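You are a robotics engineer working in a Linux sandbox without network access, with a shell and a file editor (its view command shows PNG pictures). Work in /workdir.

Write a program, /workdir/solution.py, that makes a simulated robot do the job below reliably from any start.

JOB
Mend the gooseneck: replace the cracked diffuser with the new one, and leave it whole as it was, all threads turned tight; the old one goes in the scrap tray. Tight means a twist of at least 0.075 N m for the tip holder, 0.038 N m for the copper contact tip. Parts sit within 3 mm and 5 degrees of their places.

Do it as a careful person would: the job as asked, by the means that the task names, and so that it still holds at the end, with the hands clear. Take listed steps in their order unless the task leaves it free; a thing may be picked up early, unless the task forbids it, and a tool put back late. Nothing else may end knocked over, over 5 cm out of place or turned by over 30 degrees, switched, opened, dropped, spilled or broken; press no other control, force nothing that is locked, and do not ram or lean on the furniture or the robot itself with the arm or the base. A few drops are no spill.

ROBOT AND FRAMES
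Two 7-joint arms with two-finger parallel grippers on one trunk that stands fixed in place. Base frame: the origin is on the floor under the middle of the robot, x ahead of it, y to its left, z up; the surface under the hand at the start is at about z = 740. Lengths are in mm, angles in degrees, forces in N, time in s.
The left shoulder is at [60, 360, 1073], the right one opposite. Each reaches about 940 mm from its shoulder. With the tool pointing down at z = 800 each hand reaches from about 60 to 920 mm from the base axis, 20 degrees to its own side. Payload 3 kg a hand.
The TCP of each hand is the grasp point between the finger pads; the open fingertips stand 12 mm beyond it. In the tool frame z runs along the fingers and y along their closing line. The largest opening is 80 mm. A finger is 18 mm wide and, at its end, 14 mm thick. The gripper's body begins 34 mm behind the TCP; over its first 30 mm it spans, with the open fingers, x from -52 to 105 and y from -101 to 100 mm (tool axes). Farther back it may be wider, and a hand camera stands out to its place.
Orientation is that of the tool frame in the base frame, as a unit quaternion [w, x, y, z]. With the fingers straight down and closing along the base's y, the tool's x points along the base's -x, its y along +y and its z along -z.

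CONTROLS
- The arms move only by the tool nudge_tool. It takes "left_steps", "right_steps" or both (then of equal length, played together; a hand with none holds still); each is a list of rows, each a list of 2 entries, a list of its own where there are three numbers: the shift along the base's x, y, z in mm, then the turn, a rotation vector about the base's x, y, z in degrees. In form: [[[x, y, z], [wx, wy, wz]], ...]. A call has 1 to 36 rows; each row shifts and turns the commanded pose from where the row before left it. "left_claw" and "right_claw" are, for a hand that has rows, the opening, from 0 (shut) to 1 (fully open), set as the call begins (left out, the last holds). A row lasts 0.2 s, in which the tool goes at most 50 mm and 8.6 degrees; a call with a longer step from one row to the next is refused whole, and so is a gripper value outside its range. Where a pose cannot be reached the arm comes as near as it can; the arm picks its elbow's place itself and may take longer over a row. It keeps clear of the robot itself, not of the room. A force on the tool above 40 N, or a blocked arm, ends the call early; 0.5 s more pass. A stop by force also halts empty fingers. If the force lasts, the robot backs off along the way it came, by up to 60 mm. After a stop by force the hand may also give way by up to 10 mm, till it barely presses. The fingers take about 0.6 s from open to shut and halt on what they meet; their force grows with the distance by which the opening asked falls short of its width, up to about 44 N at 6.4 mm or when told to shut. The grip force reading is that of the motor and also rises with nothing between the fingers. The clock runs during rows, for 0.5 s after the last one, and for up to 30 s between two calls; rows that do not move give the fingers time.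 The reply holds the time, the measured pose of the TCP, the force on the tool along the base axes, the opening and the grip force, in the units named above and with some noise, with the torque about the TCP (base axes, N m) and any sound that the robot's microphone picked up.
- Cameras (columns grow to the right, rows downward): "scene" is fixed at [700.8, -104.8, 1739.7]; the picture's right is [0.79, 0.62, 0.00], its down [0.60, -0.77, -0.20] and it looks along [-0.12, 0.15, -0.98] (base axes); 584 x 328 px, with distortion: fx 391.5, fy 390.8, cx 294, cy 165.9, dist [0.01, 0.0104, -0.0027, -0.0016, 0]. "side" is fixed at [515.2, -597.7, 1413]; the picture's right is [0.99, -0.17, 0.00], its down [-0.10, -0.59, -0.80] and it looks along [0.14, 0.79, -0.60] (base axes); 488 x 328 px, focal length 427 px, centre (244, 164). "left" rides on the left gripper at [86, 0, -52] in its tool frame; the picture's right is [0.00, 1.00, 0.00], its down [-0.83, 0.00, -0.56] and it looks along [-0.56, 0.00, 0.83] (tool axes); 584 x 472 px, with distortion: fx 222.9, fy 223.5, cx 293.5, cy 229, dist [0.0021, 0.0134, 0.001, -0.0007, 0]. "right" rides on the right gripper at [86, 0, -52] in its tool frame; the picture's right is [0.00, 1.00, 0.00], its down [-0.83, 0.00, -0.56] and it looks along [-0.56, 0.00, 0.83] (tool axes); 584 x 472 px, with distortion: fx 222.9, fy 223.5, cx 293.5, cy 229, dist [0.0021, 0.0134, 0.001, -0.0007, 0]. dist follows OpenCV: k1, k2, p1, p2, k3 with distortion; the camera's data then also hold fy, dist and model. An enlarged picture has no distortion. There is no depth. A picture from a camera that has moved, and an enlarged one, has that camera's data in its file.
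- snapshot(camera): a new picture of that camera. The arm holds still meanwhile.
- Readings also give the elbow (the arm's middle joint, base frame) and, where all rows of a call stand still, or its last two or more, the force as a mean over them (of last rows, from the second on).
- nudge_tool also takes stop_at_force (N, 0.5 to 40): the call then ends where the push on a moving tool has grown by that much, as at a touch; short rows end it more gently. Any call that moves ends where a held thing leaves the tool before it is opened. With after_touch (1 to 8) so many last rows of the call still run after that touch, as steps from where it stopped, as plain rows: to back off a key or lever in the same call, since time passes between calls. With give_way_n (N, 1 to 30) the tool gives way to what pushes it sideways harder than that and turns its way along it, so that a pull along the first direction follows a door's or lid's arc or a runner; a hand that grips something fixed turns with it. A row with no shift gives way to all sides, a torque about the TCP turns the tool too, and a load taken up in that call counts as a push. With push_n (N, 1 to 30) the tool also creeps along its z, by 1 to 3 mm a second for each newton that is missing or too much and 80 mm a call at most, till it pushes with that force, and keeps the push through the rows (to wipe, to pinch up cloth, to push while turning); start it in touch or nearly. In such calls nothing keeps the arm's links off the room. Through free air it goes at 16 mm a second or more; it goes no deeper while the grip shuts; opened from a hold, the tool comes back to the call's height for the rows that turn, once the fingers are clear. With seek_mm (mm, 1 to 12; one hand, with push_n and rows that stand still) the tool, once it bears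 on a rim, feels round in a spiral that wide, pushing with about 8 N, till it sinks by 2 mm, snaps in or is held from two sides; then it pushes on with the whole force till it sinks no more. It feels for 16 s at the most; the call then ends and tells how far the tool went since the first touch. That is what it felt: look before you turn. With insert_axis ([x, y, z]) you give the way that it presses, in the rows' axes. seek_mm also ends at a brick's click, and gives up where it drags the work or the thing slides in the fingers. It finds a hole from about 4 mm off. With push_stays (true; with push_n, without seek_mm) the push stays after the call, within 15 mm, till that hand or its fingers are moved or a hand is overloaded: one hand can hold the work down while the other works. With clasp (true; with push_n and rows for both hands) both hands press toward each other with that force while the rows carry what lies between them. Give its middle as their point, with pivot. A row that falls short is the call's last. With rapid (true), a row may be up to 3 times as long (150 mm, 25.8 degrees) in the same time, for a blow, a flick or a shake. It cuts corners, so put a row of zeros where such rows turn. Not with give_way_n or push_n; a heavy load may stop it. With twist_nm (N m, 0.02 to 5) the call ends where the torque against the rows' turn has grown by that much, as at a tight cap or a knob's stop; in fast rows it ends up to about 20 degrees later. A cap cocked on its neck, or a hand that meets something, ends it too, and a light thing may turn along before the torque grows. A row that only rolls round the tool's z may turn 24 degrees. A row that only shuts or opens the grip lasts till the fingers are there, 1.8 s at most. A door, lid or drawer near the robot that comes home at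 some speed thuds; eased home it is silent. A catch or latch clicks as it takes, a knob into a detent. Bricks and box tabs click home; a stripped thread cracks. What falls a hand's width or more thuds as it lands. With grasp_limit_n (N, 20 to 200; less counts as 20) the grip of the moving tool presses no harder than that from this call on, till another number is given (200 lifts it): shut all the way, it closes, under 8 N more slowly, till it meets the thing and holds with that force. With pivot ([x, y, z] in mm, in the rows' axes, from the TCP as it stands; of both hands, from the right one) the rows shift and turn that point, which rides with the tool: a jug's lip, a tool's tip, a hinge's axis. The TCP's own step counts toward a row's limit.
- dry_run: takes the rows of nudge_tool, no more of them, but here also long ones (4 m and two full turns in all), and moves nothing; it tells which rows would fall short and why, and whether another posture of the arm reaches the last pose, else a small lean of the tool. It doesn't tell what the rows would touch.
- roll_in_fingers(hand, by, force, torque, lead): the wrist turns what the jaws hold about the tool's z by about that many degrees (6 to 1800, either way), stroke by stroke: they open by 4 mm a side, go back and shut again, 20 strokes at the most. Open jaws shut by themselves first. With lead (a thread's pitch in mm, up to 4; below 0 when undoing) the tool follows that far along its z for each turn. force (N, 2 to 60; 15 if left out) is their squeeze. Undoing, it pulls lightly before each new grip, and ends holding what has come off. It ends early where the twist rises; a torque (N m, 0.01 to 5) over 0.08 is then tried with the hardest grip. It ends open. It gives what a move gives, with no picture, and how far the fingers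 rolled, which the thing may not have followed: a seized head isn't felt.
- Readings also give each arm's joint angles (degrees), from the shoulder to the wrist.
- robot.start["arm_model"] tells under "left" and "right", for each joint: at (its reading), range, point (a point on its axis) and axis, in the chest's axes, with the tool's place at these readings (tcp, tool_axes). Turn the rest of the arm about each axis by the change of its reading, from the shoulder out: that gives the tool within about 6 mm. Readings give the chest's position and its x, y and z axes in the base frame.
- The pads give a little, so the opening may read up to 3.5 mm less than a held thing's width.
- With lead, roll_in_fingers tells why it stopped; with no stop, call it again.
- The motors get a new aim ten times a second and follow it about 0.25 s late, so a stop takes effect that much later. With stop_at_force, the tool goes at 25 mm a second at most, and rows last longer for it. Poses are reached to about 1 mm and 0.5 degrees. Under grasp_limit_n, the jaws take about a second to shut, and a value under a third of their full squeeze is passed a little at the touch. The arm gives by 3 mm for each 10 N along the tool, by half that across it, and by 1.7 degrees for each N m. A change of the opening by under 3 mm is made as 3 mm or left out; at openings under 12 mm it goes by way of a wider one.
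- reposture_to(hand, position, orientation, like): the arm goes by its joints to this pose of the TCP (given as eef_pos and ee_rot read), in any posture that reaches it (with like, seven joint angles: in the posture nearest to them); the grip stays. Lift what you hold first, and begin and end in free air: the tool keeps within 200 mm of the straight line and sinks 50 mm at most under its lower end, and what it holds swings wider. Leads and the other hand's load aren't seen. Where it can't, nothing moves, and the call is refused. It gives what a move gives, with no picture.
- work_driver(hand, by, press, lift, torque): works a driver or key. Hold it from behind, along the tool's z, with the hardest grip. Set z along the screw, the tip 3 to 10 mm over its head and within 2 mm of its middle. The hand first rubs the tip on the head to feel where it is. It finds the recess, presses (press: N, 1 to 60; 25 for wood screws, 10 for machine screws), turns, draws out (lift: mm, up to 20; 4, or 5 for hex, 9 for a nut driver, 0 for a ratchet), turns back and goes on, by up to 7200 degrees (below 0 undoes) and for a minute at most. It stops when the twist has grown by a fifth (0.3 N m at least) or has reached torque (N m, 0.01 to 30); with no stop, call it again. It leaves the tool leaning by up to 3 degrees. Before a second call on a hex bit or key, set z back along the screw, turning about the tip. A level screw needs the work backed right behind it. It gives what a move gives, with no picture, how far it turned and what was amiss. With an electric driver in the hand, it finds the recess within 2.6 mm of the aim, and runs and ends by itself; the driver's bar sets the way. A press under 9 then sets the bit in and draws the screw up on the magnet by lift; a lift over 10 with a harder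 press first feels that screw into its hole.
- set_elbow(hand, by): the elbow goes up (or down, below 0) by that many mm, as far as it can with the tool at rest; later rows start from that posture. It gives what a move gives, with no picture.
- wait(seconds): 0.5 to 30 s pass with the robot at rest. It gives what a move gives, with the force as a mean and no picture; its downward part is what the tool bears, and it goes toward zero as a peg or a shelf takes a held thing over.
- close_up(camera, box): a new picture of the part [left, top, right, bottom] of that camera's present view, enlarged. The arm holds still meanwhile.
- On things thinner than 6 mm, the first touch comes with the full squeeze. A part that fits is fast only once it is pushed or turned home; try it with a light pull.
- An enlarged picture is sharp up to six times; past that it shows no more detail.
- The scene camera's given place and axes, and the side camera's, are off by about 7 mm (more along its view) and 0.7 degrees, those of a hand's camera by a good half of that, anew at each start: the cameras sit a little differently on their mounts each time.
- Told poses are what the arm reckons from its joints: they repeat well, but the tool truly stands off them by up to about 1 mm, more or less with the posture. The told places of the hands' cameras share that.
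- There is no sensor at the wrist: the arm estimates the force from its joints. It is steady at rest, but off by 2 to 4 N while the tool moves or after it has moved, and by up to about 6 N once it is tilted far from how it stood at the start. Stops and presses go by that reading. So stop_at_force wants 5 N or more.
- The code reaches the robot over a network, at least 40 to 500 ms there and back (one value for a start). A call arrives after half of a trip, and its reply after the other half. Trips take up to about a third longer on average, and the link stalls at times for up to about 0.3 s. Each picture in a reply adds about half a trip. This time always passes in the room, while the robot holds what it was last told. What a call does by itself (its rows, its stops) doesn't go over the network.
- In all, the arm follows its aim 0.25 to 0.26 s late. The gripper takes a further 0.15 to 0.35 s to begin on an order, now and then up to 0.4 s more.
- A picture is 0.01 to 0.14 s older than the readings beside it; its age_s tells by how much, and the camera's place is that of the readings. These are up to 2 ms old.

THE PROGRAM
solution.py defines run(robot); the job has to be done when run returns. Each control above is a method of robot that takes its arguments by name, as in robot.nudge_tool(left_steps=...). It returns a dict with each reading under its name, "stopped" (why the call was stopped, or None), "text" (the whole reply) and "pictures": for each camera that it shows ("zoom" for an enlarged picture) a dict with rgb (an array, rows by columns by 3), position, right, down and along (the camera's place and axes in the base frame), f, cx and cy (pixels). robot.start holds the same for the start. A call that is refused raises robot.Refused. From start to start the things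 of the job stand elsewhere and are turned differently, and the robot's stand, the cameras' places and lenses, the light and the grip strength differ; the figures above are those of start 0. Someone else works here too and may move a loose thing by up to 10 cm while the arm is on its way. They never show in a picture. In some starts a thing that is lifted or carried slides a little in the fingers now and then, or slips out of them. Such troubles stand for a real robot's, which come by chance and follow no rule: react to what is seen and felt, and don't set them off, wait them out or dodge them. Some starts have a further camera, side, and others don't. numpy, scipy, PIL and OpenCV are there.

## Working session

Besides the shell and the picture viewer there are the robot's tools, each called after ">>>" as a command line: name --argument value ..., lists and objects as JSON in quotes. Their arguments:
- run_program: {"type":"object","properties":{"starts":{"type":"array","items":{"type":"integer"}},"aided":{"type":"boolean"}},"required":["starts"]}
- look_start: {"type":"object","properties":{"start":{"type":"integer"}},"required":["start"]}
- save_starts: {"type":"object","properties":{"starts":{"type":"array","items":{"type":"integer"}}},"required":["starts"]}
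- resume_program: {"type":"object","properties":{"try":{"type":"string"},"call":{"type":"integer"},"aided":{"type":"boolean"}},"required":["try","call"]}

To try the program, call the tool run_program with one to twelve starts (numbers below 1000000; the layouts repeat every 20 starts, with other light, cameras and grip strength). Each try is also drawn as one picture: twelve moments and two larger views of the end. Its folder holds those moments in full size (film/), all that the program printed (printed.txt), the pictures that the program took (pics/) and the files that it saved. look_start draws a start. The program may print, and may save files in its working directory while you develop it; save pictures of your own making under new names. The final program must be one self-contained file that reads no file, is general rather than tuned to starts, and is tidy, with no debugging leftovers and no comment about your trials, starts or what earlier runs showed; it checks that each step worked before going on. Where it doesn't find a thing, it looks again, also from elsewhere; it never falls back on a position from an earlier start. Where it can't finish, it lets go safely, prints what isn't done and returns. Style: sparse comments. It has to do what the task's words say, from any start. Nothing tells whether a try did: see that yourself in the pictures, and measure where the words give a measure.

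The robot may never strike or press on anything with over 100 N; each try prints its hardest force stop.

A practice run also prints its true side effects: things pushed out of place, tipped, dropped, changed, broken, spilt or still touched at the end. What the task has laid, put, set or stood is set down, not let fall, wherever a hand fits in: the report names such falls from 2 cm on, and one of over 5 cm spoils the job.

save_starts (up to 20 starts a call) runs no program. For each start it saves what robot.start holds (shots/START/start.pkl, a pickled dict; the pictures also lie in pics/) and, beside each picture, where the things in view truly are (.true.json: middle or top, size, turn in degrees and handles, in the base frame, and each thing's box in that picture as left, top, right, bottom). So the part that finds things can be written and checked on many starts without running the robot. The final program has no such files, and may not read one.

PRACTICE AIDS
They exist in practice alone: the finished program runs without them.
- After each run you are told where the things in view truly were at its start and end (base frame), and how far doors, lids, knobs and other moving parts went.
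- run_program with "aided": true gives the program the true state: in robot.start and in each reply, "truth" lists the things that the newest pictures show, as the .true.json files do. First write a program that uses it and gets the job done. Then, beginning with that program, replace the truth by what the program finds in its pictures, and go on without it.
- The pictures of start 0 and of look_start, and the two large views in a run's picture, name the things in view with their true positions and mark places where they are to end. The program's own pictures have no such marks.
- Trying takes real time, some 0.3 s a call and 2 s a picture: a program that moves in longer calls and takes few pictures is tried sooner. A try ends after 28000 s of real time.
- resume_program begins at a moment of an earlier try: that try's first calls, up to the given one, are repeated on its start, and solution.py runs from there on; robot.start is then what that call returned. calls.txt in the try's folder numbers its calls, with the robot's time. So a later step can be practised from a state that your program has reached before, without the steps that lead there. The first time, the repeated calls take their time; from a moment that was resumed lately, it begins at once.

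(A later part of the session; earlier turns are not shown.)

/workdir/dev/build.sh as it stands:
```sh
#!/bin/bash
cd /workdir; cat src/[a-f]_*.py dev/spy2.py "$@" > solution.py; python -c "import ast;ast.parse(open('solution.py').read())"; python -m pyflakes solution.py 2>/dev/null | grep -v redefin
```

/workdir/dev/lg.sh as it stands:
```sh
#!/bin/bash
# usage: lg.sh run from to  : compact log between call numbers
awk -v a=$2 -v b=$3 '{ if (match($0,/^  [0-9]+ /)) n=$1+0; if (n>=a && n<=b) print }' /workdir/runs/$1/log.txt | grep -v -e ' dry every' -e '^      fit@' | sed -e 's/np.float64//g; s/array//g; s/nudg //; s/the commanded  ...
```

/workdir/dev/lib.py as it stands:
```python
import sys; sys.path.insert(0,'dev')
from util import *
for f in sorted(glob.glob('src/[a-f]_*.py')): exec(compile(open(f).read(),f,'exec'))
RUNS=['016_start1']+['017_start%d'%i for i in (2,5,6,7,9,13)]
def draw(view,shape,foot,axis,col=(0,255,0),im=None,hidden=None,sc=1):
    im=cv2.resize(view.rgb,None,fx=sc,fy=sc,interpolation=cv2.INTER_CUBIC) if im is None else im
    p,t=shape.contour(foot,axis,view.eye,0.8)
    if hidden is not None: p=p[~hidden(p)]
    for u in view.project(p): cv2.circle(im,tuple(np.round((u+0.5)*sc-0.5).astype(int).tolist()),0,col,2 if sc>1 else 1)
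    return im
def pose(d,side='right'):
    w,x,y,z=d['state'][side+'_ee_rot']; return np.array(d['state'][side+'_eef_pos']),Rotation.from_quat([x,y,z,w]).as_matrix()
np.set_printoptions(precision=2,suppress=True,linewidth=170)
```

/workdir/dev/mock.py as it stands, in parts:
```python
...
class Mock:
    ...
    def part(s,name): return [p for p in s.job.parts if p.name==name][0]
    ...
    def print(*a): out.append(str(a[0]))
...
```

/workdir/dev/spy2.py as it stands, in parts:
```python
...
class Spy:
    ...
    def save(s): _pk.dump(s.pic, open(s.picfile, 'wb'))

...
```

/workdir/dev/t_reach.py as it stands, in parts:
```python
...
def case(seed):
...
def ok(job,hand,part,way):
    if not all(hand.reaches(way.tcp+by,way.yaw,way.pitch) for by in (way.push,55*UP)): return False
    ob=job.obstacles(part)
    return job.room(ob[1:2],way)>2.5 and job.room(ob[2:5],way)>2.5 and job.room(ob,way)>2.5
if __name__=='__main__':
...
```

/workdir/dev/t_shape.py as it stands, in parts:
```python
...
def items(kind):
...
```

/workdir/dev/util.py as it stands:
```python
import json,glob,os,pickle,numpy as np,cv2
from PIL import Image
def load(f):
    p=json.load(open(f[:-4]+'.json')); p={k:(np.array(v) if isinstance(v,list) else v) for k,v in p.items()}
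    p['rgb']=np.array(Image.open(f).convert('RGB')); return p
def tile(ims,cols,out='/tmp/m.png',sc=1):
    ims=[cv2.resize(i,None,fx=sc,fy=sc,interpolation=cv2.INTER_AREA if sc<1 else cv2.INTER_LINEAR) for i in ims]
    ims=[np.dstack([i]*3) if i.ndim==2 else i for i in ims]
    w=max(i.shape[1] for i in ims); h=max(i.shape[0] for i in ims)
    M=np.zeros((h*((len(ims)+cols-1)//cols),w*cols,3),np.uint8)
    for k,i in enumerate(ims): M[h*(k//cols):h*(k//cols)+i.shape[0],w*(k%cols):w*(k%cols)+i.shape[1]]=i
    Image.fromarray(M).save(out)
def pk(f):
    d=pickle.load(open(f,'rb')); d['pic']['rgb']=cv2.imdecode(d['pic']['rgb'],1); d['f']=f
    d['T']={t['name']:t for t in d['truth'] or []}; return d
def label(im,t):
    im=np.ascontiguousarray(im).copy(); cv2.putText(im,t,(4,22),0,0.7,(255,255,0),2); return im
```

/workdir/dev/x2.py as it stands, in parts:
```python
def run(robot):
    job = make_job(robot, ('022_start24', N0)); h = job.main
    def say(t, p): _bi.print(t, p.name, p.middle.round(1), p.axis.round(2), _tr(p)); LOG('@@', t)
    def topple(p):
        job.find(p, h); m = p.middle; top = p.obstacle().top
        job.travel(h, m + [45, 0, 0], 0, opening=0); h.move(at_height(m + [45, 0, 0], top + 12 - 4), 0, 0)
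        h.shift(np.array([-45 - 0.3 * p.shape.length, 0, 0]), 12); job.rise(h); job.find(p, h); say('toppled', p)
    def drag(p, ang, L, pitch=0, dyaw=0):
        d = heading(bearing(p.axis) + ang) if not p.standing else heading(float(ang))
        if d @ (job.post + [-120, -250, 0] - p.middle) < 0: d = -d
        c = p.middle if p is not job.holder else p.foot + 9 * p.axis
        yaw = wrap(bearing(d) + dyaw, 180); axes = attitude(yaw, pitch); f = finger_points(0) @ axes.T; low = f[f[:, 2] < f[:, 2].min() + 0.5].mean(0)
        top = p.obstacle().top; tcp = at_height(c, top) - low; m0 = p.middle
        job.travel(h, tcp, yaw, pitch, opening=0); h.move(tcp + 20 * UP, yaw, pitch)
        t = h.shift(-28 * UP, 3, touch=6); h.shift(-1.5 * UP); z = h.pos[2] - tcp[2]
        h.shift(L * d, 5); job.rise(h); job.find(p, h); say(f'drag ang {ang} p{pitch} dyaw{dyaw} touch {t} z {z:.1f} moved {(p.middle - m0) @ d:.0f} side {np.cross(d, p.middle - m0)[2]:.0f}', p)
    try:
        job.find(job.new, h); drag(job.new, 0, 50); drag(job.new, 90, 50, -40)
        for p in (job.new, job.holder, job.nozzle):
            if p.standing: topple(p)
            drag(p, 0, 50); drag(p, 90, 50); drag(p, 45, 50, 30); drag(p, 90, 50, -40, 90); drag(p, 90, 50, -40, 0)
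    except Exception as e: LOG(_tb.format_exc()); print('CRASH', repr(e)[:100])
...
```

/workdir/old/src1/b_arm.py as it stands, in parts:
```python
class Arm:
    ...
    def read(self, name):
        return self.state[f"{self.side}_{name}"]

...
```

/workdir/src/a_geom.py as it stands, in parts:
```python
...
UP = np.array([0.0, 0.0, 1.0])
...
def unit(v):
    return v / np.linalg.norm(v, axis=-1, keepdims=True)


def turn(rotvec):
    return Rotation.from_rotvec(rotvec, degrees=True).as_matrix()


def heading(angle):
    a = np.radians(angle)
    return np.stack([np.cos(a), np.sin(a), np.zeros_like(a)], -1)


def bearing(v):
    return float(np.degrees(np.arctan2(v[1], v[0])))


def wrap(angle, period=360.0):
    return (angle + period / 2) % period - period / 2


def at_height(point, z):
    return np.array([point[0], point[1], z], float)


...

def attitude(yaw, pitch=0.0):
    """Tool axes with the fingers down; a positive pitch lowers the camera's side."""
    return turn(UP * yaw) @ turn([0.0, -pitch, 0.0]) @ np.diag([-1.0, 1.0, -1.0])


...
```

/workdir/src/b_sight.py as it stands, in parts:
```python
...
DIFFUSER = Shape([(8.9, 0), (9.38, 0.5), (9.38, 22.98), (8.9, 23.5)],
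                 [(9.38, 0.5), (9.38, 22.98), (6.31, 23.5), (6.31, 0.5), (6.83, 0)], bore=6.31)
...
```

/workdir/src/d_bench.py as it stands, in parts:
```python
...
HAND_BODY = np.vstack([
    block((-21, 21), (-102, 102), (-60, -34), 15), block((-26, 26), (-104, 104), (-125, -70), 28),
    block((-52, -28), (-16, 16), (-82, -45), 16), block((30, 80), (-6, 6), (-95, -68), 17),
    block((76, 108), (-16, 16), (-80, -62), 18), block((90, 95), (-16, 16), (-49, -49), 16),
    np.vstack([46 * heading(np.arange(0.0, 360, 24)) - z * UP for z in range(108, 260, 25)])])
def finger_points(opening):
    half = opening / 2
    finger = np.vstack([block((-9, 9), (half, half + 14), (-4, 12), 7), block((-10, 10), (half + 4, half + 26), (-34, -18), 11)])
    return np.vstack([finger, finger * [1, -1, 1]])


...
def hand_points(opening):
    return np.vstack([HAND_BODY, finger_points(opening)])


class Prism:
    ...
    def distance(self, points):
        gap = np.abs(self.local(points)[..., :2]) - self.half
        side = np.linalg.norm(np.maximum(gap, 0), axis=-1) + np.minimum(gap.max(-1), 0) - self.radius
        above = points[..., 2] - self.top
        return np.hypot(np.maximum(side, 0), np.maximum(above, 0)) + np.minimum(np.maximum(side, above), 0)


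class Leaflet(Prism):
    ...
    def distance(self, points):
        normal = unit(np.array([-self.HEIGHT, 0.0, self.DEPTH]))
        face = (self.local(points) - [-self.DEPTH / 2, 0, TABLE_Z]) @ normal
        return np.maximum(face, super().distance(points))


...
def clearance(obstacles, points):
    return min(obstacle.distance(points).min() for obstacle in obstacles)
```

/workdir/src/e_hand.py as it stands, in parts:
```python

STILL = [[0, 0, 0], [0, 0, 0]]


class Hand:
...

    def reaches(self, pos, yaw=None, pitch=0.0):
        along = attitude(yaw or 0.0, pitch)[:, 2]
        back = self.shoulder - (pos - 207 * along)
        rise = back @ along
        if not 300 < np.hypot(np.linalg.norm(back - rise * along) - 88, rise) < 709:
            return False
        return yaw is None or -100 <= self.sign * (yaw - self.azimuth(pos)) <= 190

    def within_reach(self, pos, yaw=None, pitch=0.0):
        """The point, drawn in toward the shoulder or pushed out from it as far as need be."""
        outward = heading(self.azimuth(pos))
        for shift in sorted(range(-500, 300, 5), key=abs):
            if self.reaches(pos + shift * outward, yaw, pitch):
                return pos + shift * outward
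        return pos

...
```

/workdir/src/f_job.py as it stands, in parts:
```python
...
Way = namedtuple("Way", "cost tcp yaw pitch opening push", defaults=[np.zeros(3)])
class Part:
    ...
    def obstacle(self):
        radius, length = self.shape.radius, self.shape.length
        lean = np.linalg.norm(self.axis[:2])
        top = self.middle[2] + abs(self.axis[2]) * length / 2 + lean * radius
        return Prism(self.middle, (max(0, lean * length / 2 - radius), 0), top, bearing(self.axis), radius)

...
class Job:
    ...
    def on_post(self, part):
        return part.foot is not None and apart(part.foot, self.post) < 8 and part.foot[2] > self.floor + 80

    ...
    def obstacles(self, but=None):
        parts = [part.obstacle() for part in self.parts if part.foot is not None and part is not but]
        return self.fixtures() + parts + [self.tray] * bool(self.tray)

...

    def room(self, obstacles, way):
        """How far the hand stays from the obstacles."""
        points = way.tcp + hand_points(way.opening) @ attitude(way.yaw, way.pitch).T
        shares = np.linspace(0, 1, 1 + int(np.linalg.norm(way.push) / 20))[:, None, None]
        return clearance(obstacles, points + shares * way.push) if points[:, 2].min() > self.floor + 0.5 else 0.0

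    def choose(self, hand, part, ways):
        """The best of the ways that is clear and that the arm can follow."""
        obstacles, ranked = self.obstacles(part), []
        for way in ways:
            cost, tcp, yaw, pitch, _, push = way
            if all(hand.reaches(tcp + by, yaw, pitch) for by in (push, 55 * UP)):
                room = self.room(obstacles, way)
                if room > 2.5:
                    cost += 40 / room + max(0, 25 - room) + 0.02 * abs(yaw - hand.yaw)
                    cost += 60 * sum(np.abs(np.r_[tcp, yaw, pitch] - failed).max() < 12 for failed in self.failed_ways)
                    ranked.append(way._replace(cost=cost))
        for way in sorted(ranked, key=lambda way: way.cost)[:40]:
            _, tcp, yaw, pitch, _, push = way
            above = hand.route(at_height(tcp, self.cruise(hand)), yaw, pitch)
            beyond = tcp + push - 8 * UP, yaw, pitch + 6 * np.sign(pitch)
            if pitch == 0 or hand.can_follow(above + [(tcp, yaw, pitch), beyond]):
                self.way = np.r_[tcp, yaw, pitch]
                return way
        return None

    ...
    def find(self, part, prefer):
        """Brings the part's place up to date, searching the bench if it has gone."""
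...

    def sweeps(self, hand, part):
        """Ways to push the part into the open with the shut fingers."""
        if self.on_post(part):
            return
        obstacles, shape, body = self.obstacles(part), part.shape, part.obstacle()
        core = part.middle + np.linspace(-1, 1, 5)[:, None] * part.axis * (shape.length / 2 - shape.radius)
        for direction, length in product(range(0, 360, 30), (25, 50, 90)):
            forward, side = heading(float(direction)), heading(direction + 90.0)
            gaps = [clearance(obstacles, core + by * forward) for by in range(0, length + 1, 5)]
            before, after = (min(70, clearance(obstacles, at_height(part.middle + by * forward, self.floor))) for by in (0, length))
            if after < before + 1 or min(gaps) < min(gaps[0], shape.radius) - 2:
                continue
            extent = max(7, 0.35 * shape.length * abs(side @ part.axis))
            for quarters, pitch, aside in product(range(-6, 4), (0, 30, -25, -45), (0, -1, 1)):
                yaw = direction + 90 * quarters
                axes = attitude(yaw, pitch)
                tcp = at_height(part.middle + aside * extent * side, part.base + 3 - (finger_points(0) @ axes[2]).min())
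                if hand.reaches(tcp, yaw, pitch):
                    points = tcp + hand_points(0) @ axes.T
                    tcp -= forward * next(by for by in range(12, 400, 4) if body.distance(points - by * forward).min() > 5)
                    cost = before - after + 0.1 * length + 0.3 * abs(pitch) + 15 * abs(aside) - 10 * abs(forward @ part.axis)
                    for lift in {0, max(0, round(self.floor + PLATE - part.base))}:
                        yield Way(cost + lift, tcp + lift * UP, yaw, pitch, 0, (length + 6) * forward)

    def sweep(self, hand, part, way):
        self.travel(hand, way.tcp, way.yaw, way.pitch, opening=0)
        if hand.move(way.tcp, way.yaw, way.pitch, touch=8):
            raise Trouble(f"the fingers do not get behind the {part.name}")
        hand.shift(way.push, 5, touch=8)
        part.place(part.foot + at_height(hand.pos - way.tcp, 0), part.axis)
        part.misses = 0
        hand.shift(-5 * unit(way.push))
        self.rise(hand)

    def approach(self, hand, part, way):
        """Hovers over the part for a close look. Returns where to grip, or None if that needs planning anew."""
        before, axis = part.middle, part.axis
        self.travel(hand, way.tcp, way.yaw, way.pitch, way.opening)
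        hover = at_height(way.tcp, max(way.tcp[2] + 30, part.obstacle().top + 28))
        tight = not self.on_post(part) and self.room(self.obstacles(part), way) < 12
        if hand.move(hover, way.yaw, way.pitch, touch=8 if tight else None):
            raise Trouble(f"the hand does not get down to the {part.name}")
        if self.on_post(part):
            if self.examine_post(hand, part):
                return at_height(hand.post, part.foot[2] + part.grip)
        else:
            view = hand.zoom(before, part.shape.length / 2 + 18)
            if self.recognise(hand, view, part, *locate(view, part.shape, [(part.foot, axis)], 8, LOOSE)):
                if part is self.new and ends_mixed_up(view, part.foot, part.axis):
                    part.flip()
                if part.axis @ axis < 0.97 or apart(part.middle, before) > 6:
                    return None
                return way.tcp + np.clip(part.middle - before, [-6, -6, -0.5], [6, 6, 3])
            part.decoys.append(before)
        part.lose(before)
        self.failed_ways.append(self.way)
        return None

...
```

>>> resume_program --try "023_start24" --call 120

```text
start 24: the program ran to its end; ended at 285 s after 4 calls; force stops 0; side effects: none; picture: runs/024_start24/film.png
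truly, at the start (base frame, mm): new diffuser middle [801.0, -158.0, 752.0], turned -151.0 degrees; copper contact tip middle [660.0, -60.0, 906.0], turned -90.0 degrees; copper gas nozzle middle [660.0, -60.0, 879.0], turned -90.0 degrees; scrap tray inside top [680.0, 210.0, 744.0], turned -90.0 degrees; scrap tray middle [680.0, 210.0, 755.0], turned -90.0 degrees; spare parts carton middle [840.0, -390.0, 755.0], turned -98.0 degrees
truly, at the end (base frame, mm): new diffuser middle [776.0, -160.0, 749.0], turned -92.0 degrees; tip holder middle [485.0, -110.0, 749.0], turned 120.0 degrees; copper gas nozzle middle [583.0, -260.0, 782.0], turned -80.0 degrees; cracked diffuser middle [678.0, 209.0, 756.0], turned -90.0 degrees; scrap tray inside top [680.0, 210.0, 744.0], turned -90.0 degrees; spare parts carton middle [840.0, -390.0, 755.0], turned -98.0 degrees; gooseneck leaflet middle [1021.0, 69.0, 873.0], turned -90.0 degrees; scrap tray middle [680.0, 210.0, 755.0], turned -90.0 degrees
{'right_eef_pos': [774.1, -169.7, 772.4], 'right_ee_rot': [-0.24, -0.656, 0.672, -0.244], 'right_joint angles': [17.8, 76.3, 14.6, 42.1, -50.2, 86.0, -50.2], 'right_elbow': [364.0, -240.0, 1070.1]}
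```

```bash
cd /workdir && cat > dev/t_fk.py <<'E'
exec(open('dev/lib.py').read())
S=pickle.load(open('shots/0/start.pkl','rb'))
def fk(side,q):
    m=S['arm_model'][side]; P=[np.array(p,float)+S['chest position'] for p in m['point']]+[np.array(m['tcp'])+S['chest position']]; A=[np.array(a,float) for a in m['axis']]
    for i in range(7):
        R=turn(unit(A[i])*(q[i]-m['at'][i]))
        for j in range(i+1,8): P[j]=P[i]+R@(P[j]-P[i])
        for j in range(i+1,7): A[j]=R@A[j]
    return P,A
if __name__=='__main__':
    P,A=fk('right',[17.8, 76.3, 14.6, 42.1, -50.2, 86.0, -50.2]); top=np.array([660,-60,886.])
    print('W',P[4],'E',P[3],'tcp',P[7],'ax5',A[4],'ax6',A[5]); d=top-P[4]; print('post top rel W: along5',d@A[4],'along6',d@A[5],'third',d@np.cross(A[4],A[5]))
    ims=[np.array(Image.open(f).convert('RGB')) for f in sorted(glob.glob('runs/024_start24/pics/*.png'))]; print(len(ims)); tile(ims,2,sc=1.3)
E
python dev/t_fk.py
```

```text
W [706.35 -78.55 966.26] E [ 363.89 -240.38 1070.2 ] tcp [ 774.33 -169.78  772.21] ax5 [ 0.78  0.43 -0.45] ax6 [-0.62  0.6  -0.5 ]
post top rel W: along5 8.230222388084947 along6 80.20654369238845 third -49.306307866018365
3
```

View /tmp/m.png

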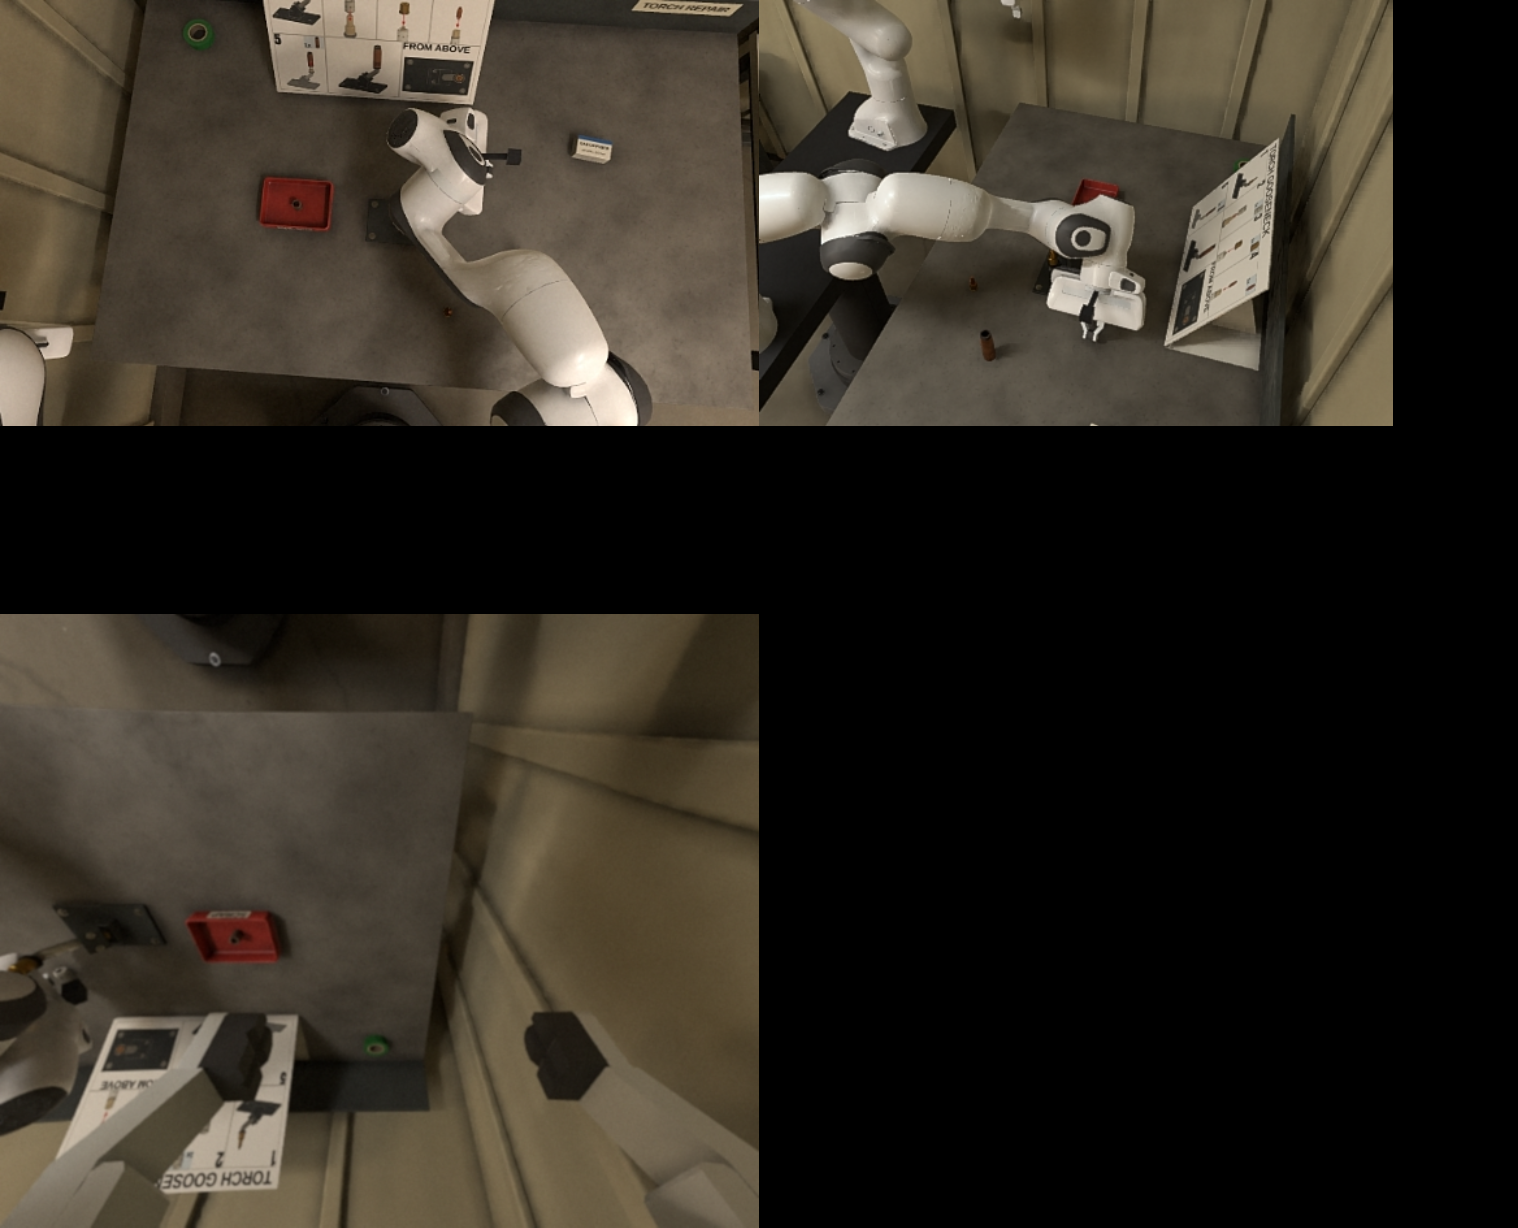

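```bash
cd /workdir && cat > dev/t_arm.py <<'E'
exec(open('dev/t_fk.py').read().split("if __name__")[0])
rows=[]
for f in sorted(glob.glob('runs/02[02]_*/d/*.pk')):
    d=pickle.load(open(f,'rb')); side=d['cam']; st=d['state']
    if side not in('left','right'): continue
    pos,ax=pose(d,side); z=ax[:,2]
    if pos[2]>1050: continue
    P,A=fk(side,st[side+'_joint angles']); sh=P[0]; P7=pos-207*z; W=P7+(P[4]-(P[7]-207*A[6]))
    span=P7-sh; u=unit(span); up=unit(UP-u*u[2]); L=np.linalg.norm(span)-70
    E=sh+0.4*span+up*np.sqrt(max(0,365**2-L*L/4))
    o=(E-P7)-z*((E-P7)@z); We=P7+88*unit(o)
    rows.append((np.degrees(np.arccos(-z[2])),np.linalg.norm(We-W),np.linalg.norm(E-st[side+'_elbow']),np.linalg.norm(o),st[side+'_joint angles'][5],A[5]@np.cross(z,unit(o)),side=='left',np.linalg.norm(P[7]-pos),*(st[side+'_elbow']-E)))
r=np.array(rows); print(len(r))
for lo,hi in((0,5),(5,30),(30,90)):
    for left in (0,1):
        k=(r[:,0]>=lo)&(r[:,0]<hi)&(r[:,6]==left)
        if k.any(): print(lo,left,k.sum(),'Werr',np.percentile(r[k,1],[50,90,100]),'Eerr',np.percentile(r[k,2],[50,90,100]),'a6',r[k,5].min(),r[k,5].max(),'dE',r[k,8:].mean(0))
print(np.unique(r[r[:,0]>30][:,:5].round(),axis=0))
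E
python dev/t_arm.py; python -c "
from PIL import Image
Image.open('runs/022_start39/film/00_0s.png').save('/tmp/m.png')"
```

```text
766
0 0 570 Werr [ 5.35 24.23 63.03] Eerr [ 44.88  88.63 290.43] a6 0.7428042098894021 0.9999612228188652 dE [-20.3  -21.52  -6.51]
0 1 160 Werr [414.56 414.92 415.6 ] Eerr [ 85.3  109.33 124.4 ] a6 0.9075673309169897 0.9991670642187414 dE [12.07 69.54 -7.5 ]
5 0 14 Werr [ 3.06 15.53 21.04] Eerr [25.61 48.63 53.58] a6 0.9717985431154145 0.9999601543905907 dE [ -2.16 -13.47  -9.74]
30 0 17 Werr [13.86 48.66 78.3 ] Eerr [ 53.42 156.54 302.74] a6 0.6032169128084547 0.9999557422643616 dE [-24.06  -5.84 -31.51]
[[ 32.   0.  24. 461.  58.]
 [ 32.   1.  30. 443.  52.]
 [ 32.   3.  32. 459.  56.]
 [ 32.   5.  43. 393.  37.]
 [ 32.   6.  13. 405.  42.]
 [ 32.  12. 121. 203.  -1.]
 [ 32.  14.  52. 203.   7.]
 [ 32.  22.  57. 200.   7.]
 [ 32.  60. 176. 266.  10.]
 [ 36.  34.  47. 114.  -1.]
 [ 36.  78. 144. 122.  16.]
 [ 40.  10.  35. 426.  62.]
 [ 40.  41.  63. 113.  -1.]
 [ 50.  16. 303. 128.  55.]
 [ 52.  19.  78. 435.  80.]
 [ 56.  14.  53. 155.  13.]
 [ 60.  29.  69. 170.  14.]]/workdir/dev/t_arm.py:12: RuntimeWarning: invalid value encountered in arccos
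  rows.append((np.degrees(np.arccos(-z[2])),np.linalg.norm(We-W),np.linalg.norm(E-st[side+'_elbow']),np.linalg.norm(o),st[side+'_joint angles'][5],A[5]@np.cross(z,unit(o)),side=='left',np.linalg.norm(P[7]-pos),*(st[side+'_elbow']-E)))
```

View /tmp/m.png

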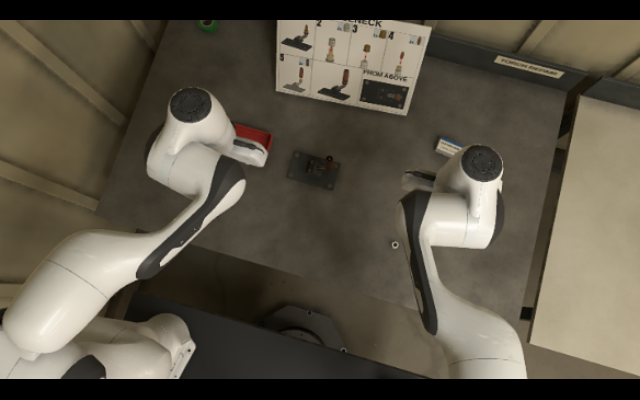

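```bash
cd /workdir && python - <<'E'
def rep(a,b,n=1):
    global s
    assert s.count(a)==n,(s.count(a),a); s=s.replace(a,b)
def between(a,b,new):
    global s
    i=s.index(a); j=s.index(b,i); s=s[:i]+new+s[j:]
p='src/e_hand.py'; s=open(p).read()
rep('''    def within_reach(self''','''    def forearm(self, pos, axes):
        """The centres of balls that cover the wrist and forearm at this pose, with the elbow up."""
        along = axes[:, 2]
        span = pos - 207 * along - self.shoulder
        lift = np.sqrt(max(0, 365 ** 2 - (np.linalg.norm(span) - 70) ** 2 / 4))
        to_elbow = lift * unit(np.cross(span, np.cross(UP, span))) - 0.6 * span
        aside = unit(np.cross(along, to_elbow))
        wrist = self.shoulder + span + 88 * np.cross(aside, along)
        return wrist + np.array([[0, 0], [45, 0], [85, 0], [85, 0.15], [60, 0.3]]) @ [self.sign * aside, to_elbow]

    def within_reach(self''')
rep('STILL = [[0, 0, 0], [0, 0, 0]]\n','STILL = [[0, 0, 0], [0, 0, 0]]\nFOREARM_RADIUS = 66.0\n')
open(p,'w').write(s)
p='src/f_job.py'; s=open(p).read()
between('''    def room(self''','''    def choose(''','''    def room(self, hand, obstacles, way):
        """How far the hand and forearm stay from the obstacles."""
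        axes, room = attitude(way.yaw, way.pitch), np.inf
        path = np.linspace(0, 1, 1 + int(np.linalg.norm(way.push) / 20))[:, None, None] * way.push
        for points, radius in ((way.tcp + hand_points(way.opening) @ axes.T, 0), (hand.forearm(way.tcp, axes), FOREARM_RADIUS)):
            if room < 0 or points[:, 2].min() - radius < self.floor + 0.5:
                return 0.0
            room = min(room, clearance(obstacles, points + path) - radius)
        return room

''')
rep('self.room(obstacles, way)','self.room(hand, obstacles, way)')
rep('self.room(self.obstacles(part), way)','self.room(hand, self.obstacles(part), way)')
open(p,'w').write(s)
p='dev/t_reach.py'; s=open(p).read(); s=s.replace('job.room(ob','job.room(hand,ob'); open(p,'w').write(s)
p='dev/x2.py'; s=open(p).read()
rep("        yaw = wrap(bearing(d) + dyaw, 180); axes = attitude(yaw, pitch); f = finger_points(0) @ axes.T; low = f[f[:, 2] < f[:, 2].min() + 0.5].mean(0)\n        top = p.obstacle().top; tcp = at_height(c, top) - low; m0 = p.middle\n",
"""        ways = []; m0 = p.middle
        for k in range(-2, 3):
            yaw = bearing(d) + dyaw + 180 * k; f = finger_points(0) @ attitude(yaw, pitch).T; low = f[f[:, 2] < f[:, 2].min() + 0.5].mean(0)
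            ways.append(Way(0, at_height(c, p.obstacle().top) - low, yaw, pitch, 0, L * d))
        way = job.choose(h, p, ways)
        if not way: return _bi.print('no way')
        tcp, yaw = way.tcp, way.yaw
""")
rep("job.find(job.new, h); drag(job.new, 0, 50); drag(job.new, 90, 50, -40)\n        for p in (job.new, job.holder, job.nozzle):\n","job.find(job.new, h); drag(job.new, 0, 50)\n        for p in (job.new, job.holder, job.nozzle):\n            job.find(p, h)\n")
open(p,'w').write(s)
E
dev/build.sh dev/x2.py
```

```text
(no output)
```

>>> resume_program --try "022_start24" --call 104 --aided true

```text
start 24: the program ran to its end; ended at 449 s after 113 calls; force stops 0; side effects: none; picture: runs/025_start24/film.png
truly, at the start (base frame, mm): new diffuser middle [801.0, -158.0, 752.0], turned -151.0 degrees; copper contact tip middle [660.0, -60.0, 906.0], turned -90.0 degrees; copper gas nozzle middle [660.0, -60.0, 879.0], turned -90.0 degrees; scrap tray inside top [680.0, 210.0, 744.0], turned -90.0 degrees; scrap tray middle [680.0, 210.0, 755.0], turned -90.0 degrees; spare parts carton middle [840.0, -390.0, 755.0], turned -98.0 degrees
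truly, at the end (base frame, mm): new diffuser middle [705.0, -229.0, 749.0], turned -78.0 degrees; tip holder middle [470.0, -116.0, 748.0], turned 97.0 degrees; copper contact tip middle [452.0, -117.0, 746.0], turned 97.0 degrees; copper gas nozzle middle [583.0, -260.0, 782.0], turned -80.0 degrees; cracked diffuser middle [678.0, 209.0, 756.0], turned -90.0 degrees; scrap tray inside top [680.0, 210.0, 744.0], turned -90.0 degrees; scrap tray middle [680.0, 210.0, 755.0], turned -90.0 degrees
drag ang 0 p0 dyaw0 touch True z 1.4 moved 25 side 1 new diffuser [ 775.9 -157.8  749. ] [-1.   -0.01  0.03]  TRUE [777.0, -159.0, 749.0] tilt 90
drag ang 0 p0 dyaw0 touch True z -1.0 moved 39 side -1 new diffuser [ 736.3 -157.   748.8] [-1.    0.01  0.01]  TRUE [738.0, -158.0, 749.0] tilt 90
drag ang 90 p0 dyaw0 touch True z -1.0 moved 14 side -1 new diffuser [ 735.4 -170.9  749. ] [-1.    0.02  0.02]  TRUE [737.0, -172.0, 749.0] tilt 90
drag ang 45 p30 dyaw0 touch True z -1.6 moved 48 side -5 new diffuser [ 697.6 -200.4  749. ] [-0.98 -0.22  0.01]  TRUE [699.0, -201.0, 749.0] tilt 90
drag ang 90 p-40 dyaw90 touch True z -1.3 moved 21 side 0 new diffuser [ 702.5 -221.2  748.8] [-0.98 -0.22  0.01]  TRUE [703.0, -222.0, 749.0] tilt 90
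drag ang 90 p-40 dyaw0 touch True z -1.2 moved 7 side -1 new diffuser [ 703.4 -228.1  748.8] [-0.98 -0.21  0.01]  TRUE [705.0, -229.0, 749.0] tilt 90
toppled tip holder [ 455.3 -111.3  744.6] [-0.99 -0.11 -0.11]  TRUE [467.0, -110.0, 748.0] tilt 97
drag ang 0 p0 dyaw0 touch True z 1.4 moved 4 side 3 tip holder [ 459.1 -108.1  744.7] [-0.99 -0.08 -0.12]  TRUE [471.0, -107.0, 748.0] tilt 96
drag ang 90 p0 dyaw0 touch True z 1.1 moved 8 side -2 tip holder [ 457.6 -116.4  744.7] [-0.99 -0.04 -0.13]  TRUE [470.0, -116.0, 748.0] tilt 97
drag ang 45 p30 dyaw0 touch True z -0.2 moved 0 side -0 tip holder [ 457.3 -116.6  745.1] [-0.99 -0.05 -0.12]  TRUE [470.0, -116.0, 748.0] tilt 97
[217] CRASH Trouble('the right arm was stopped or fell short')
```

```bash
cd /workdir && dev/lg.sh 025_start24 178 230 220 | head -52 | grep -v -e WAY -e REC
```

```text
 178 t384 r [528.7, -109.4, 788.8] y0.3 p-0.5 F[1.5, -2.7, -1.1] w0.0 g31 
 179 t385 r [471.0, -110.0, 788.9] y0.3 p-0.2 F[0.5, -1.5, 0.3] w0.0 g31 
 180 t387 r [470.9, -109.8, 1004.0] y0.3 p-0.3 F[-0.4, -4.3, -1.2] w0.0 g30 
 181 t389 r _claw=1.0 [467.0, -120.1, 1005.5] y30.3 p0.1 F[2.1, -2.6, -0.1] w79.9 g0 
 183 t392 wait r conds=2.0 [467.1, -120.2, 1005.3] y30.1 p0.1 F[2.3, -2.6, -0.2] w79.9 g0 
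 184 t393 r _claw=1.0 [466.8, -119.8, 1099.7] y30.6 p0.1 F[2.1, -1.7, 0.6] w79.9 g0 
 187 t395 r _claw=1.0 [436.8, -122.8, 1004.1] y32.2 p0.4 F[2.6, -2.5, -0.7] w79.9 g0 
@@ toppled
 189 t397 r _claw=0.0 [466.7, -109.6, 1004.8] y6.5 p-0.5 F[0.0, -2.3, 0.5] w0.0 g32 
 190 t399 r [466.7, -110.1, 787.9] y6.5 p-0.0 F[2.0, -3.4, -0.4] w0.0 g31 
 191 t401 r force=6.0 [467.1, -110.4, 769.5] y6.5 p0.1 F[1.1, -4.9, 1.9] w0.0 g30 row 9 : TOUCH; 
 192 t402 r [467.6, -110.6, 769.2] y6.5 p0.2 F[1.3, -3.6, 5.4] w0.0 g31 
 193 t405 r [515.8, -104.5, 767.1] y6.5 p-0.0 F[2.4, -0.7, -1.5] w0.0 g31 
 194 t407 r [516.0, -105.0, 1004.7] y6.5 p0.1 F[0.6, -0.7, -0.8] w0.0 g32 
 195 t409 r _claw=1.0 [438.7, -121.5, 1005.4] y31.9 p0.1 F[3.2, -1.7, 0.9] w80.0 g0 
@@ drag ang 0 p0 dyaw0 touch True z 1.4 moved 4 side 3
 197 t412 r _claw=0.0 [470.6, -106.8, 1004.1] y94.9 p-0.2 F[2.2, -1.4, -0.3] w0.0 g31 
 198 t414 r [470.2, -107.5, 788.7] y94.3 p0.3 F[0.2, -1.1, 0.6] w0.0 g31 
 199 t416 r force=6.0 [471.3, -107.6, 769.6] y94.3 p0.3 F[3.3, -3.0, 1.2] w0.0 g31 row 10 : TOUCH; 
 200 t417 r [470.9, -107.7, 769.2] y94.3 p0.3 F[2.7, -2.0, 2.9] w0.0 g31 
 201 t420 r [474.7, -157.4, 767.3] y94.3 p0.3 F[3.9, -2.8, 0.2] w0.0 g30 
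 202 t422 r [474.5, -157.0, 1004.3] y94.3 p0.2 F[1.4, -3.0, 0.4] w0.0 g31 
 203 t424 r _claw=1.0 [443.0, -118.9, 1004.0] y32.2 p-0.2 F[2.2, -2.4, 0.8] w79.7 g0 
@@ drag ang 90 p0 dyaw0 touch True z 1.1 moved 8 side -2
 206 t427 r _claw=0.0 [470.1, -114.6, 1004.8] y47.6 p30.3 F[2.1, -0.7, -2.1] w0.0 g31 
 207 t429 r [470.1, -114.2, 791.4] y47.3 p30.0 F[-1.6, -1.3, -1.6] w0.0 g31 
 208 t431 r force=6.0 [470.5, -114.0, 771.1] y47.3 p29.9 F[0.2, -1.3, -0.6] w0.0 g31 row 9 : TOUCH; 
 209 t432 r [470.6, -114.1, 771.0] y47.3 p30.0 F[0.4, -1.4, 1.1] w0.0 g31 
 210 t434 r [436.5, -150.4, 769.4] y47.3 p30.0 F[0.4, -2.3, -1.6] w0.0 g31 
 211 t437 r [470.3, -131.8, 1005.3] y47.0 p29.8 F[1.1, -0.8, -2.2] w0.0 g31 
 212 t439 r _claw=1.0 [441.1, -127.1, 1003.8] y31.5 p0.2 F[-0.3, -2.0, -0.1] w79.9 g0 
@@ drag ang 45 p30 dyaw0 touch True z -0.2 moved 0 side -0
 215 t446 r _claw=0.0 [476.1, -109.5, 1003.9] y-177.3 p-40.4 F[1.3, -0.7, -1.9] w0.0 g20 
 216 t448 r [467.4, -116.3, 791.7] y-177.2 p-39.6 F[-0.1, -1.4, -1.1] w0.0 g20 
 217 t449 r force=6.0 [467.7, -116.3, 787.8] y-177.3 p-39.6 F[1.1, -2.4, -2.3] w0.0 g20 right hand out of reach, approached as far as the arm can: row 3 (row 3: joint 6 at its end (1 is at the shoulder); short by 5.0 mm 
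Traceback (most recent call last):
 File "solution.py", line 1462, in run
 drag(p, 0, 50); drag(p, 90, 50); drag(p, 45, 50, 30); drag(p, 90, 50, -40, 90); drag(p, 90, 50, -40, 0)
 ~~~~^^^^^^^^^^^^^^^^^^^^
 File "solution.py", line 1455, in drag
 t = h.shift(-28 * UP, 3, touch=6); h.shift(-1.5 * UP); z = h.pos[2] - tcp[2]
 File "solution.py", line 574, in shift
```

```bash
cd /workdir && python - <<'E'
def rep(a,b,n=1):
    global s
    assert s.count(a)==n,(s.count(a),a); s=s.replace(a,b)
def between(a,b,new):
    global s
    i=s.index(a); j=s.index(b,i); s=s[:i]+new+s[j:]
p='src/e_hand.py'; s=open(p).read()
between('''    def reaches(self''','''    def within_reach(''','''    def to_elbow(self, wrist):
        """The way from the wrist to where the elbow about stands."""
        span = wrist - self.shoulder
        lift = np.sqrt(max(0, 365 ** 2 - (np.linalg.norm(span) - 70) ** 2 / 4))
        return lift * unit(UP - span * span[2] / (span @ span)) - 0.6 * span

    def reaches(self, pos, yaw=None, pitch=0.0):
        along = attitude(yaw or 0.0, pitch)[:, 2]
        wrist, azimuth = pos - WRIST_LENGTH * along, self.azimuth(pos)
        back = self.shoulder - wrist
        rise = back @ along
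        if not 300 < np.hypot(np.linalg.norm(back - rise * along) - WRIST_OFFSET, rise) < 709:
            return False
        if abs(pitch) > 8 and (along + unit(self.to_elbow(wrist))) @ heading(azimuth) > -0.08:
            return False
        return yaw is None or -100 <= self.sign * (yaw - azimuth) <= 190

    def forearm(self, pos, axes):
        """The centres of balls that cover the wrist and forearm at this pose."""
        along = axes[:, 2]
        to_elbow = self.to_elbow(pos - WRIST_LENGTH * along)
        aside = unit(np.cross(along, to_elbow))
        joint = pos - WRIST_LENGTH * along + WRIST_OFFSET * np.cross(aside, along)
        return joint + np.array([[0, 0], [45, 0], [85, 0], [85, 0.15], [60, 0.3]]) @ [self.sign * aside, to_elbow]

''')
rep('FOREARM_RADIUS = 66.0\n','WRIST_LENGTH, WRIST_OFFSET, FOREARM_RADIUS = 207.0, 88.0, 66.0\n')
open(p,'w').write(s)
p='src/a_geom.py'; s=open(p).read()
rep('def attitude(','@lru_cache(4096)\ndef attitude('); open(p,'w').write(s)
p='src/f_job.py'; s=open(p).read()
between('''    def sweeps(self''','''    def sweep(self''','''    def sweeps(self, hand, part):
        """Ways to push the part into the open with the shut fingers."""
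        if self.on_post(part):
            return
        obstacles, shape, body = self.obstacles(part), part.shape, part.obstacle()
        core = part.middle + np.linspace(-1, 1, 5)[:, None] * part.axis * (shape.length / 2 - shape.radius)

        def crowding(point):
            return sum(np.exp(-thing.distance(at_height(point, self.floor)) / (20 + 40 * (thing.top > self.floor + 60))) for thing in obstacles)

        for direction in range(0, 360, 30):
            forward, side = heading(direction), heading(direction + 90)
            gaps = np.minimum.accumulate([clearance(obstacles, core + by * forward) for by in range(0, 91, 5)])
            gains = {length: 1 - crowding(part.middle + length * forward) / crowding(part.middle)
                     for length in (20, 45, 90) if gaps[length // 5] > min(gaps[0], shape.radius) - 3}
            extent = max(7, 0.35 * shape.length * abs(side @ part.axis))
            for yaw, pitch, aside in product(range(-210, 211, 30) if max(gains.values(), default=0) > 0.1 else (), (0, 15, 32, -25, -50), (0, -1, 1)):
                axes = attitude(yaw, pitch)
                tcp = at_height(part.middle + aside * extent * side, part.base + 3 - (finger_points(0) @ axes[2]).min())
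                if hand.reaches(tcp, yaw, pitch):
                    points = tcp + hand_points(0) @ axes.T
                    tcp -= forward * next(by for by in range(12, 400, 4) if body.distance(points - by * forward).min() > 4)
                    cost = 0.3 * abs(pitch) + 15 * abs(aside) + 0.5 * abs(wrap(yaw - direction, 90)) - 10 * abs(forward @ part.axis)
                    for (length, gain), lift in product(gains.items(), (0, 8)):
                        if gain > 0.1:
                            yield Way(cost - 100 * gain + 0.1 * length + 2 * lift, tcp + lift * UP, yaw, pitch, 0, (length + 6) * forward)

''')
open(p,'w').write(s)
E
time (timeout 560 python dev/t_reach.py 0 100 > /tmp/a.txt 2>&1 & timeout 560 python dev/t_reach.py 100 200 > /tmp/b.txt 2>&1; wait); cat /tmp/a.txt /tmp/b.txt
```

```text
5 [710. -60.] new diffuser [61. 21.  9.] -20
6 [660. -10.] tip holder [30. 17. 15.] -149
7 [ 710. -110.] new diffuser [57. 24. 12.] stand
15 [ 660. -160.] new diffuser [ -3. -22.  20.] stand
38 [710. -10.] nozzle [78. 44. 13.] 135
39 [660. -60.] new diffuser [38. 16. 20.] stand
40 [710.  40.] new diffuser [44. 19. 17.] -14
41 [710. -60.] tip holder [118.   4.   7.] 139
45 [710. -10.] new diffuser [-27.  13.  17.] -69
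61 [ 710. -110.] new diffuser [56. 34.  9.] -9
74 [660. -60.] nozzle [128.  47.  13.] 82
76 [710. -10.] new diffuser [-23.  11.  20.] stand
82 [660. -10.] new diffuser [61. 23. 12.] stand
84 [ 710. -160.] new diffuser [174.  15.  12.] stand
96 [710. -60.] new diffuser [110.  43.   9.] 60
{'grasps': 61, 'sweeps': 24, 'stuck': 15}
100 [660. -10.] new diffuser [-38.  63.  20.] stand
109 [ 710. -110.] new diffuser [36. 29. 17.] -178
131 [710. -60.] new diffuser [39. 34. 17.] 141
142 [ 710. -110.] new diffuser [44. 21. 20.] stand
149 [ 660. -160.] tip holder [-33.  61.  15.] 94
165 [ 660. -160.] new diffuser [36. 28. 17.] 63
171 [710. -10.] nozzle [103.   8.  13.] 166
182 [710. -60.] tip holder [77. 51.  7.] 11
{'stuck': 8, 'grasps': 52, 'sweeps': 40}
real	0m41.249s
user	1m19.995s
sys	0m0.804s
```

```bash
cd /workdir && sed -i 's/rise) < 709:/rise) < 715:/' src/e_hand.py && cat > dev/t_reach2.py <<'E'
exec(open('dev/t_reach.py').read().split("if __name__")[0])
def pinches(job,hand,part):
    for yaw,pitch,aside,along,lift in product(range(-210,211,15),(0,15,32,-25,-40,-52),(0,-7,7),(0,-0.3,0.3),(0,4)):
        axes=attitude(yaw,pitch); c=abs(part.axis@axes[:,1]); width=part.shape.length*c+2*part.shape.radius*np.sqrt(max(0,1-c*c))
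        if along and (c>0.75 or part.shape is DIFFUSER): continue
        if c<=0.75: width=min(width,(2*part.shape.radius+30*c)/np.sqrt(1-c*c))
        tcp=part.middle+along*part.shape.length*part.axis+aside*heading(yaw); tcp=at_height(tcp,part.base+1.5-(finger_points(0)@axes[2]).min()+lift)
        if width<70 and hand.reaches(tcp,yaw,pitch) and part.obstacle().distance(tcp+HAND_BODY@axes.T).min()>2: yield Way(0,tcp,yaw,pitch,round(width+9))
for seed in [5,6,7,15,38,39,40,41,45,61,74,76,82,84,96,100,109,131,142,149,165,171,182]:
    job,part=case(seed); res=[]
    for name,ways in (('grasp',job.grasps),('sweep',job.sweeps),('pinch',lambda h,p:pinches(job,h,p))):
        w=next((w for hand in job.hands for w in ways(hand,part) if ok(job,hand,part,w)),None)
        if w: res.append((name,w.yaw,w.pitch))
    print(seed,job.post[:2],part.name,(part.middle-job.post-740*UP).round(),'stand' if part.standing else round(bearing(part.axis)),res,flush=True)
E
time python dev/t_reach2.py
```

```text
5 [710. -60.] new diffuser [61. 21.  9.] -20 []
6 [660. -10.] tip holder [30. 17. 15.] -149 []
7 [ 710. -110.] new diffuser [57. 24. 12.] stand []
15 [ 660. -160.] new diffuser [ -3. -22.  20.] stand []
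38 [710. -10.] nozzle [78. 44. 13.] 135 []
39 [660. -60.] new diffuser [38. 16. 20.] stand [('sweep', 150, 32)]
40 [710.  40.] new diffuser [44. 19. 17.] -14 []
41 [710. -60.] tip holder [118.   4.   7.] 139 [('pinch', -210, -25)]
45 [710. -10.] new diffuser [-27.  13.  17.] -69 []
61 [ 710. -110.] new diffuser [56. 34.  9.] -9 []
74 [660. -60.] nozzle [128.  47.  13.] 82 [('pinch', -75, 15)]
76 [710. -10.] new diffuser [-23.  11.  20.] stand []
82 [660. -10.] new diffuser [61. 23. 12.] stand [('sweep', -60, -50), ('pinch', -165, 15)]
84 [ 710. -160.] new diffuser [174.  15.  12.] stand []
96 [710. -60.] new diffuser [110.  43.   9.] 60 [('sweep', -210, -25), ('pinch', -210, -25)]
100 [660. -10.] new diffuser [-38.  63.  20.] stand [('pinch', -15, 15)]
109 [ 710. -110.] new diffuser [36. 29. 17.] -178 []
131 [710. -60.] new diffuser [39. 34. 17.] 141 []
142 [ 710. -110.] new diffuser [44. 21. 20.] stand [('pinch', -60, -40)]
149 [ 660. -160.] tip holder [-33.  61.  15.] 94 [('pinch', -45, 32)]
165 [ 660. -160.] new diffuser [36. 28. 17.] 63 [('pinch', 0, -25)]
171 [710. -10.] nozzle [103.   8.  13.] 166 []
182 [710. -60.] tip holder [77. 51.  7.] 11 [('sweep', 0, 0), ('pinch', -30, 15)]
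real	0m56.469s
user	0m56.548s
sys	0m0.160s
```

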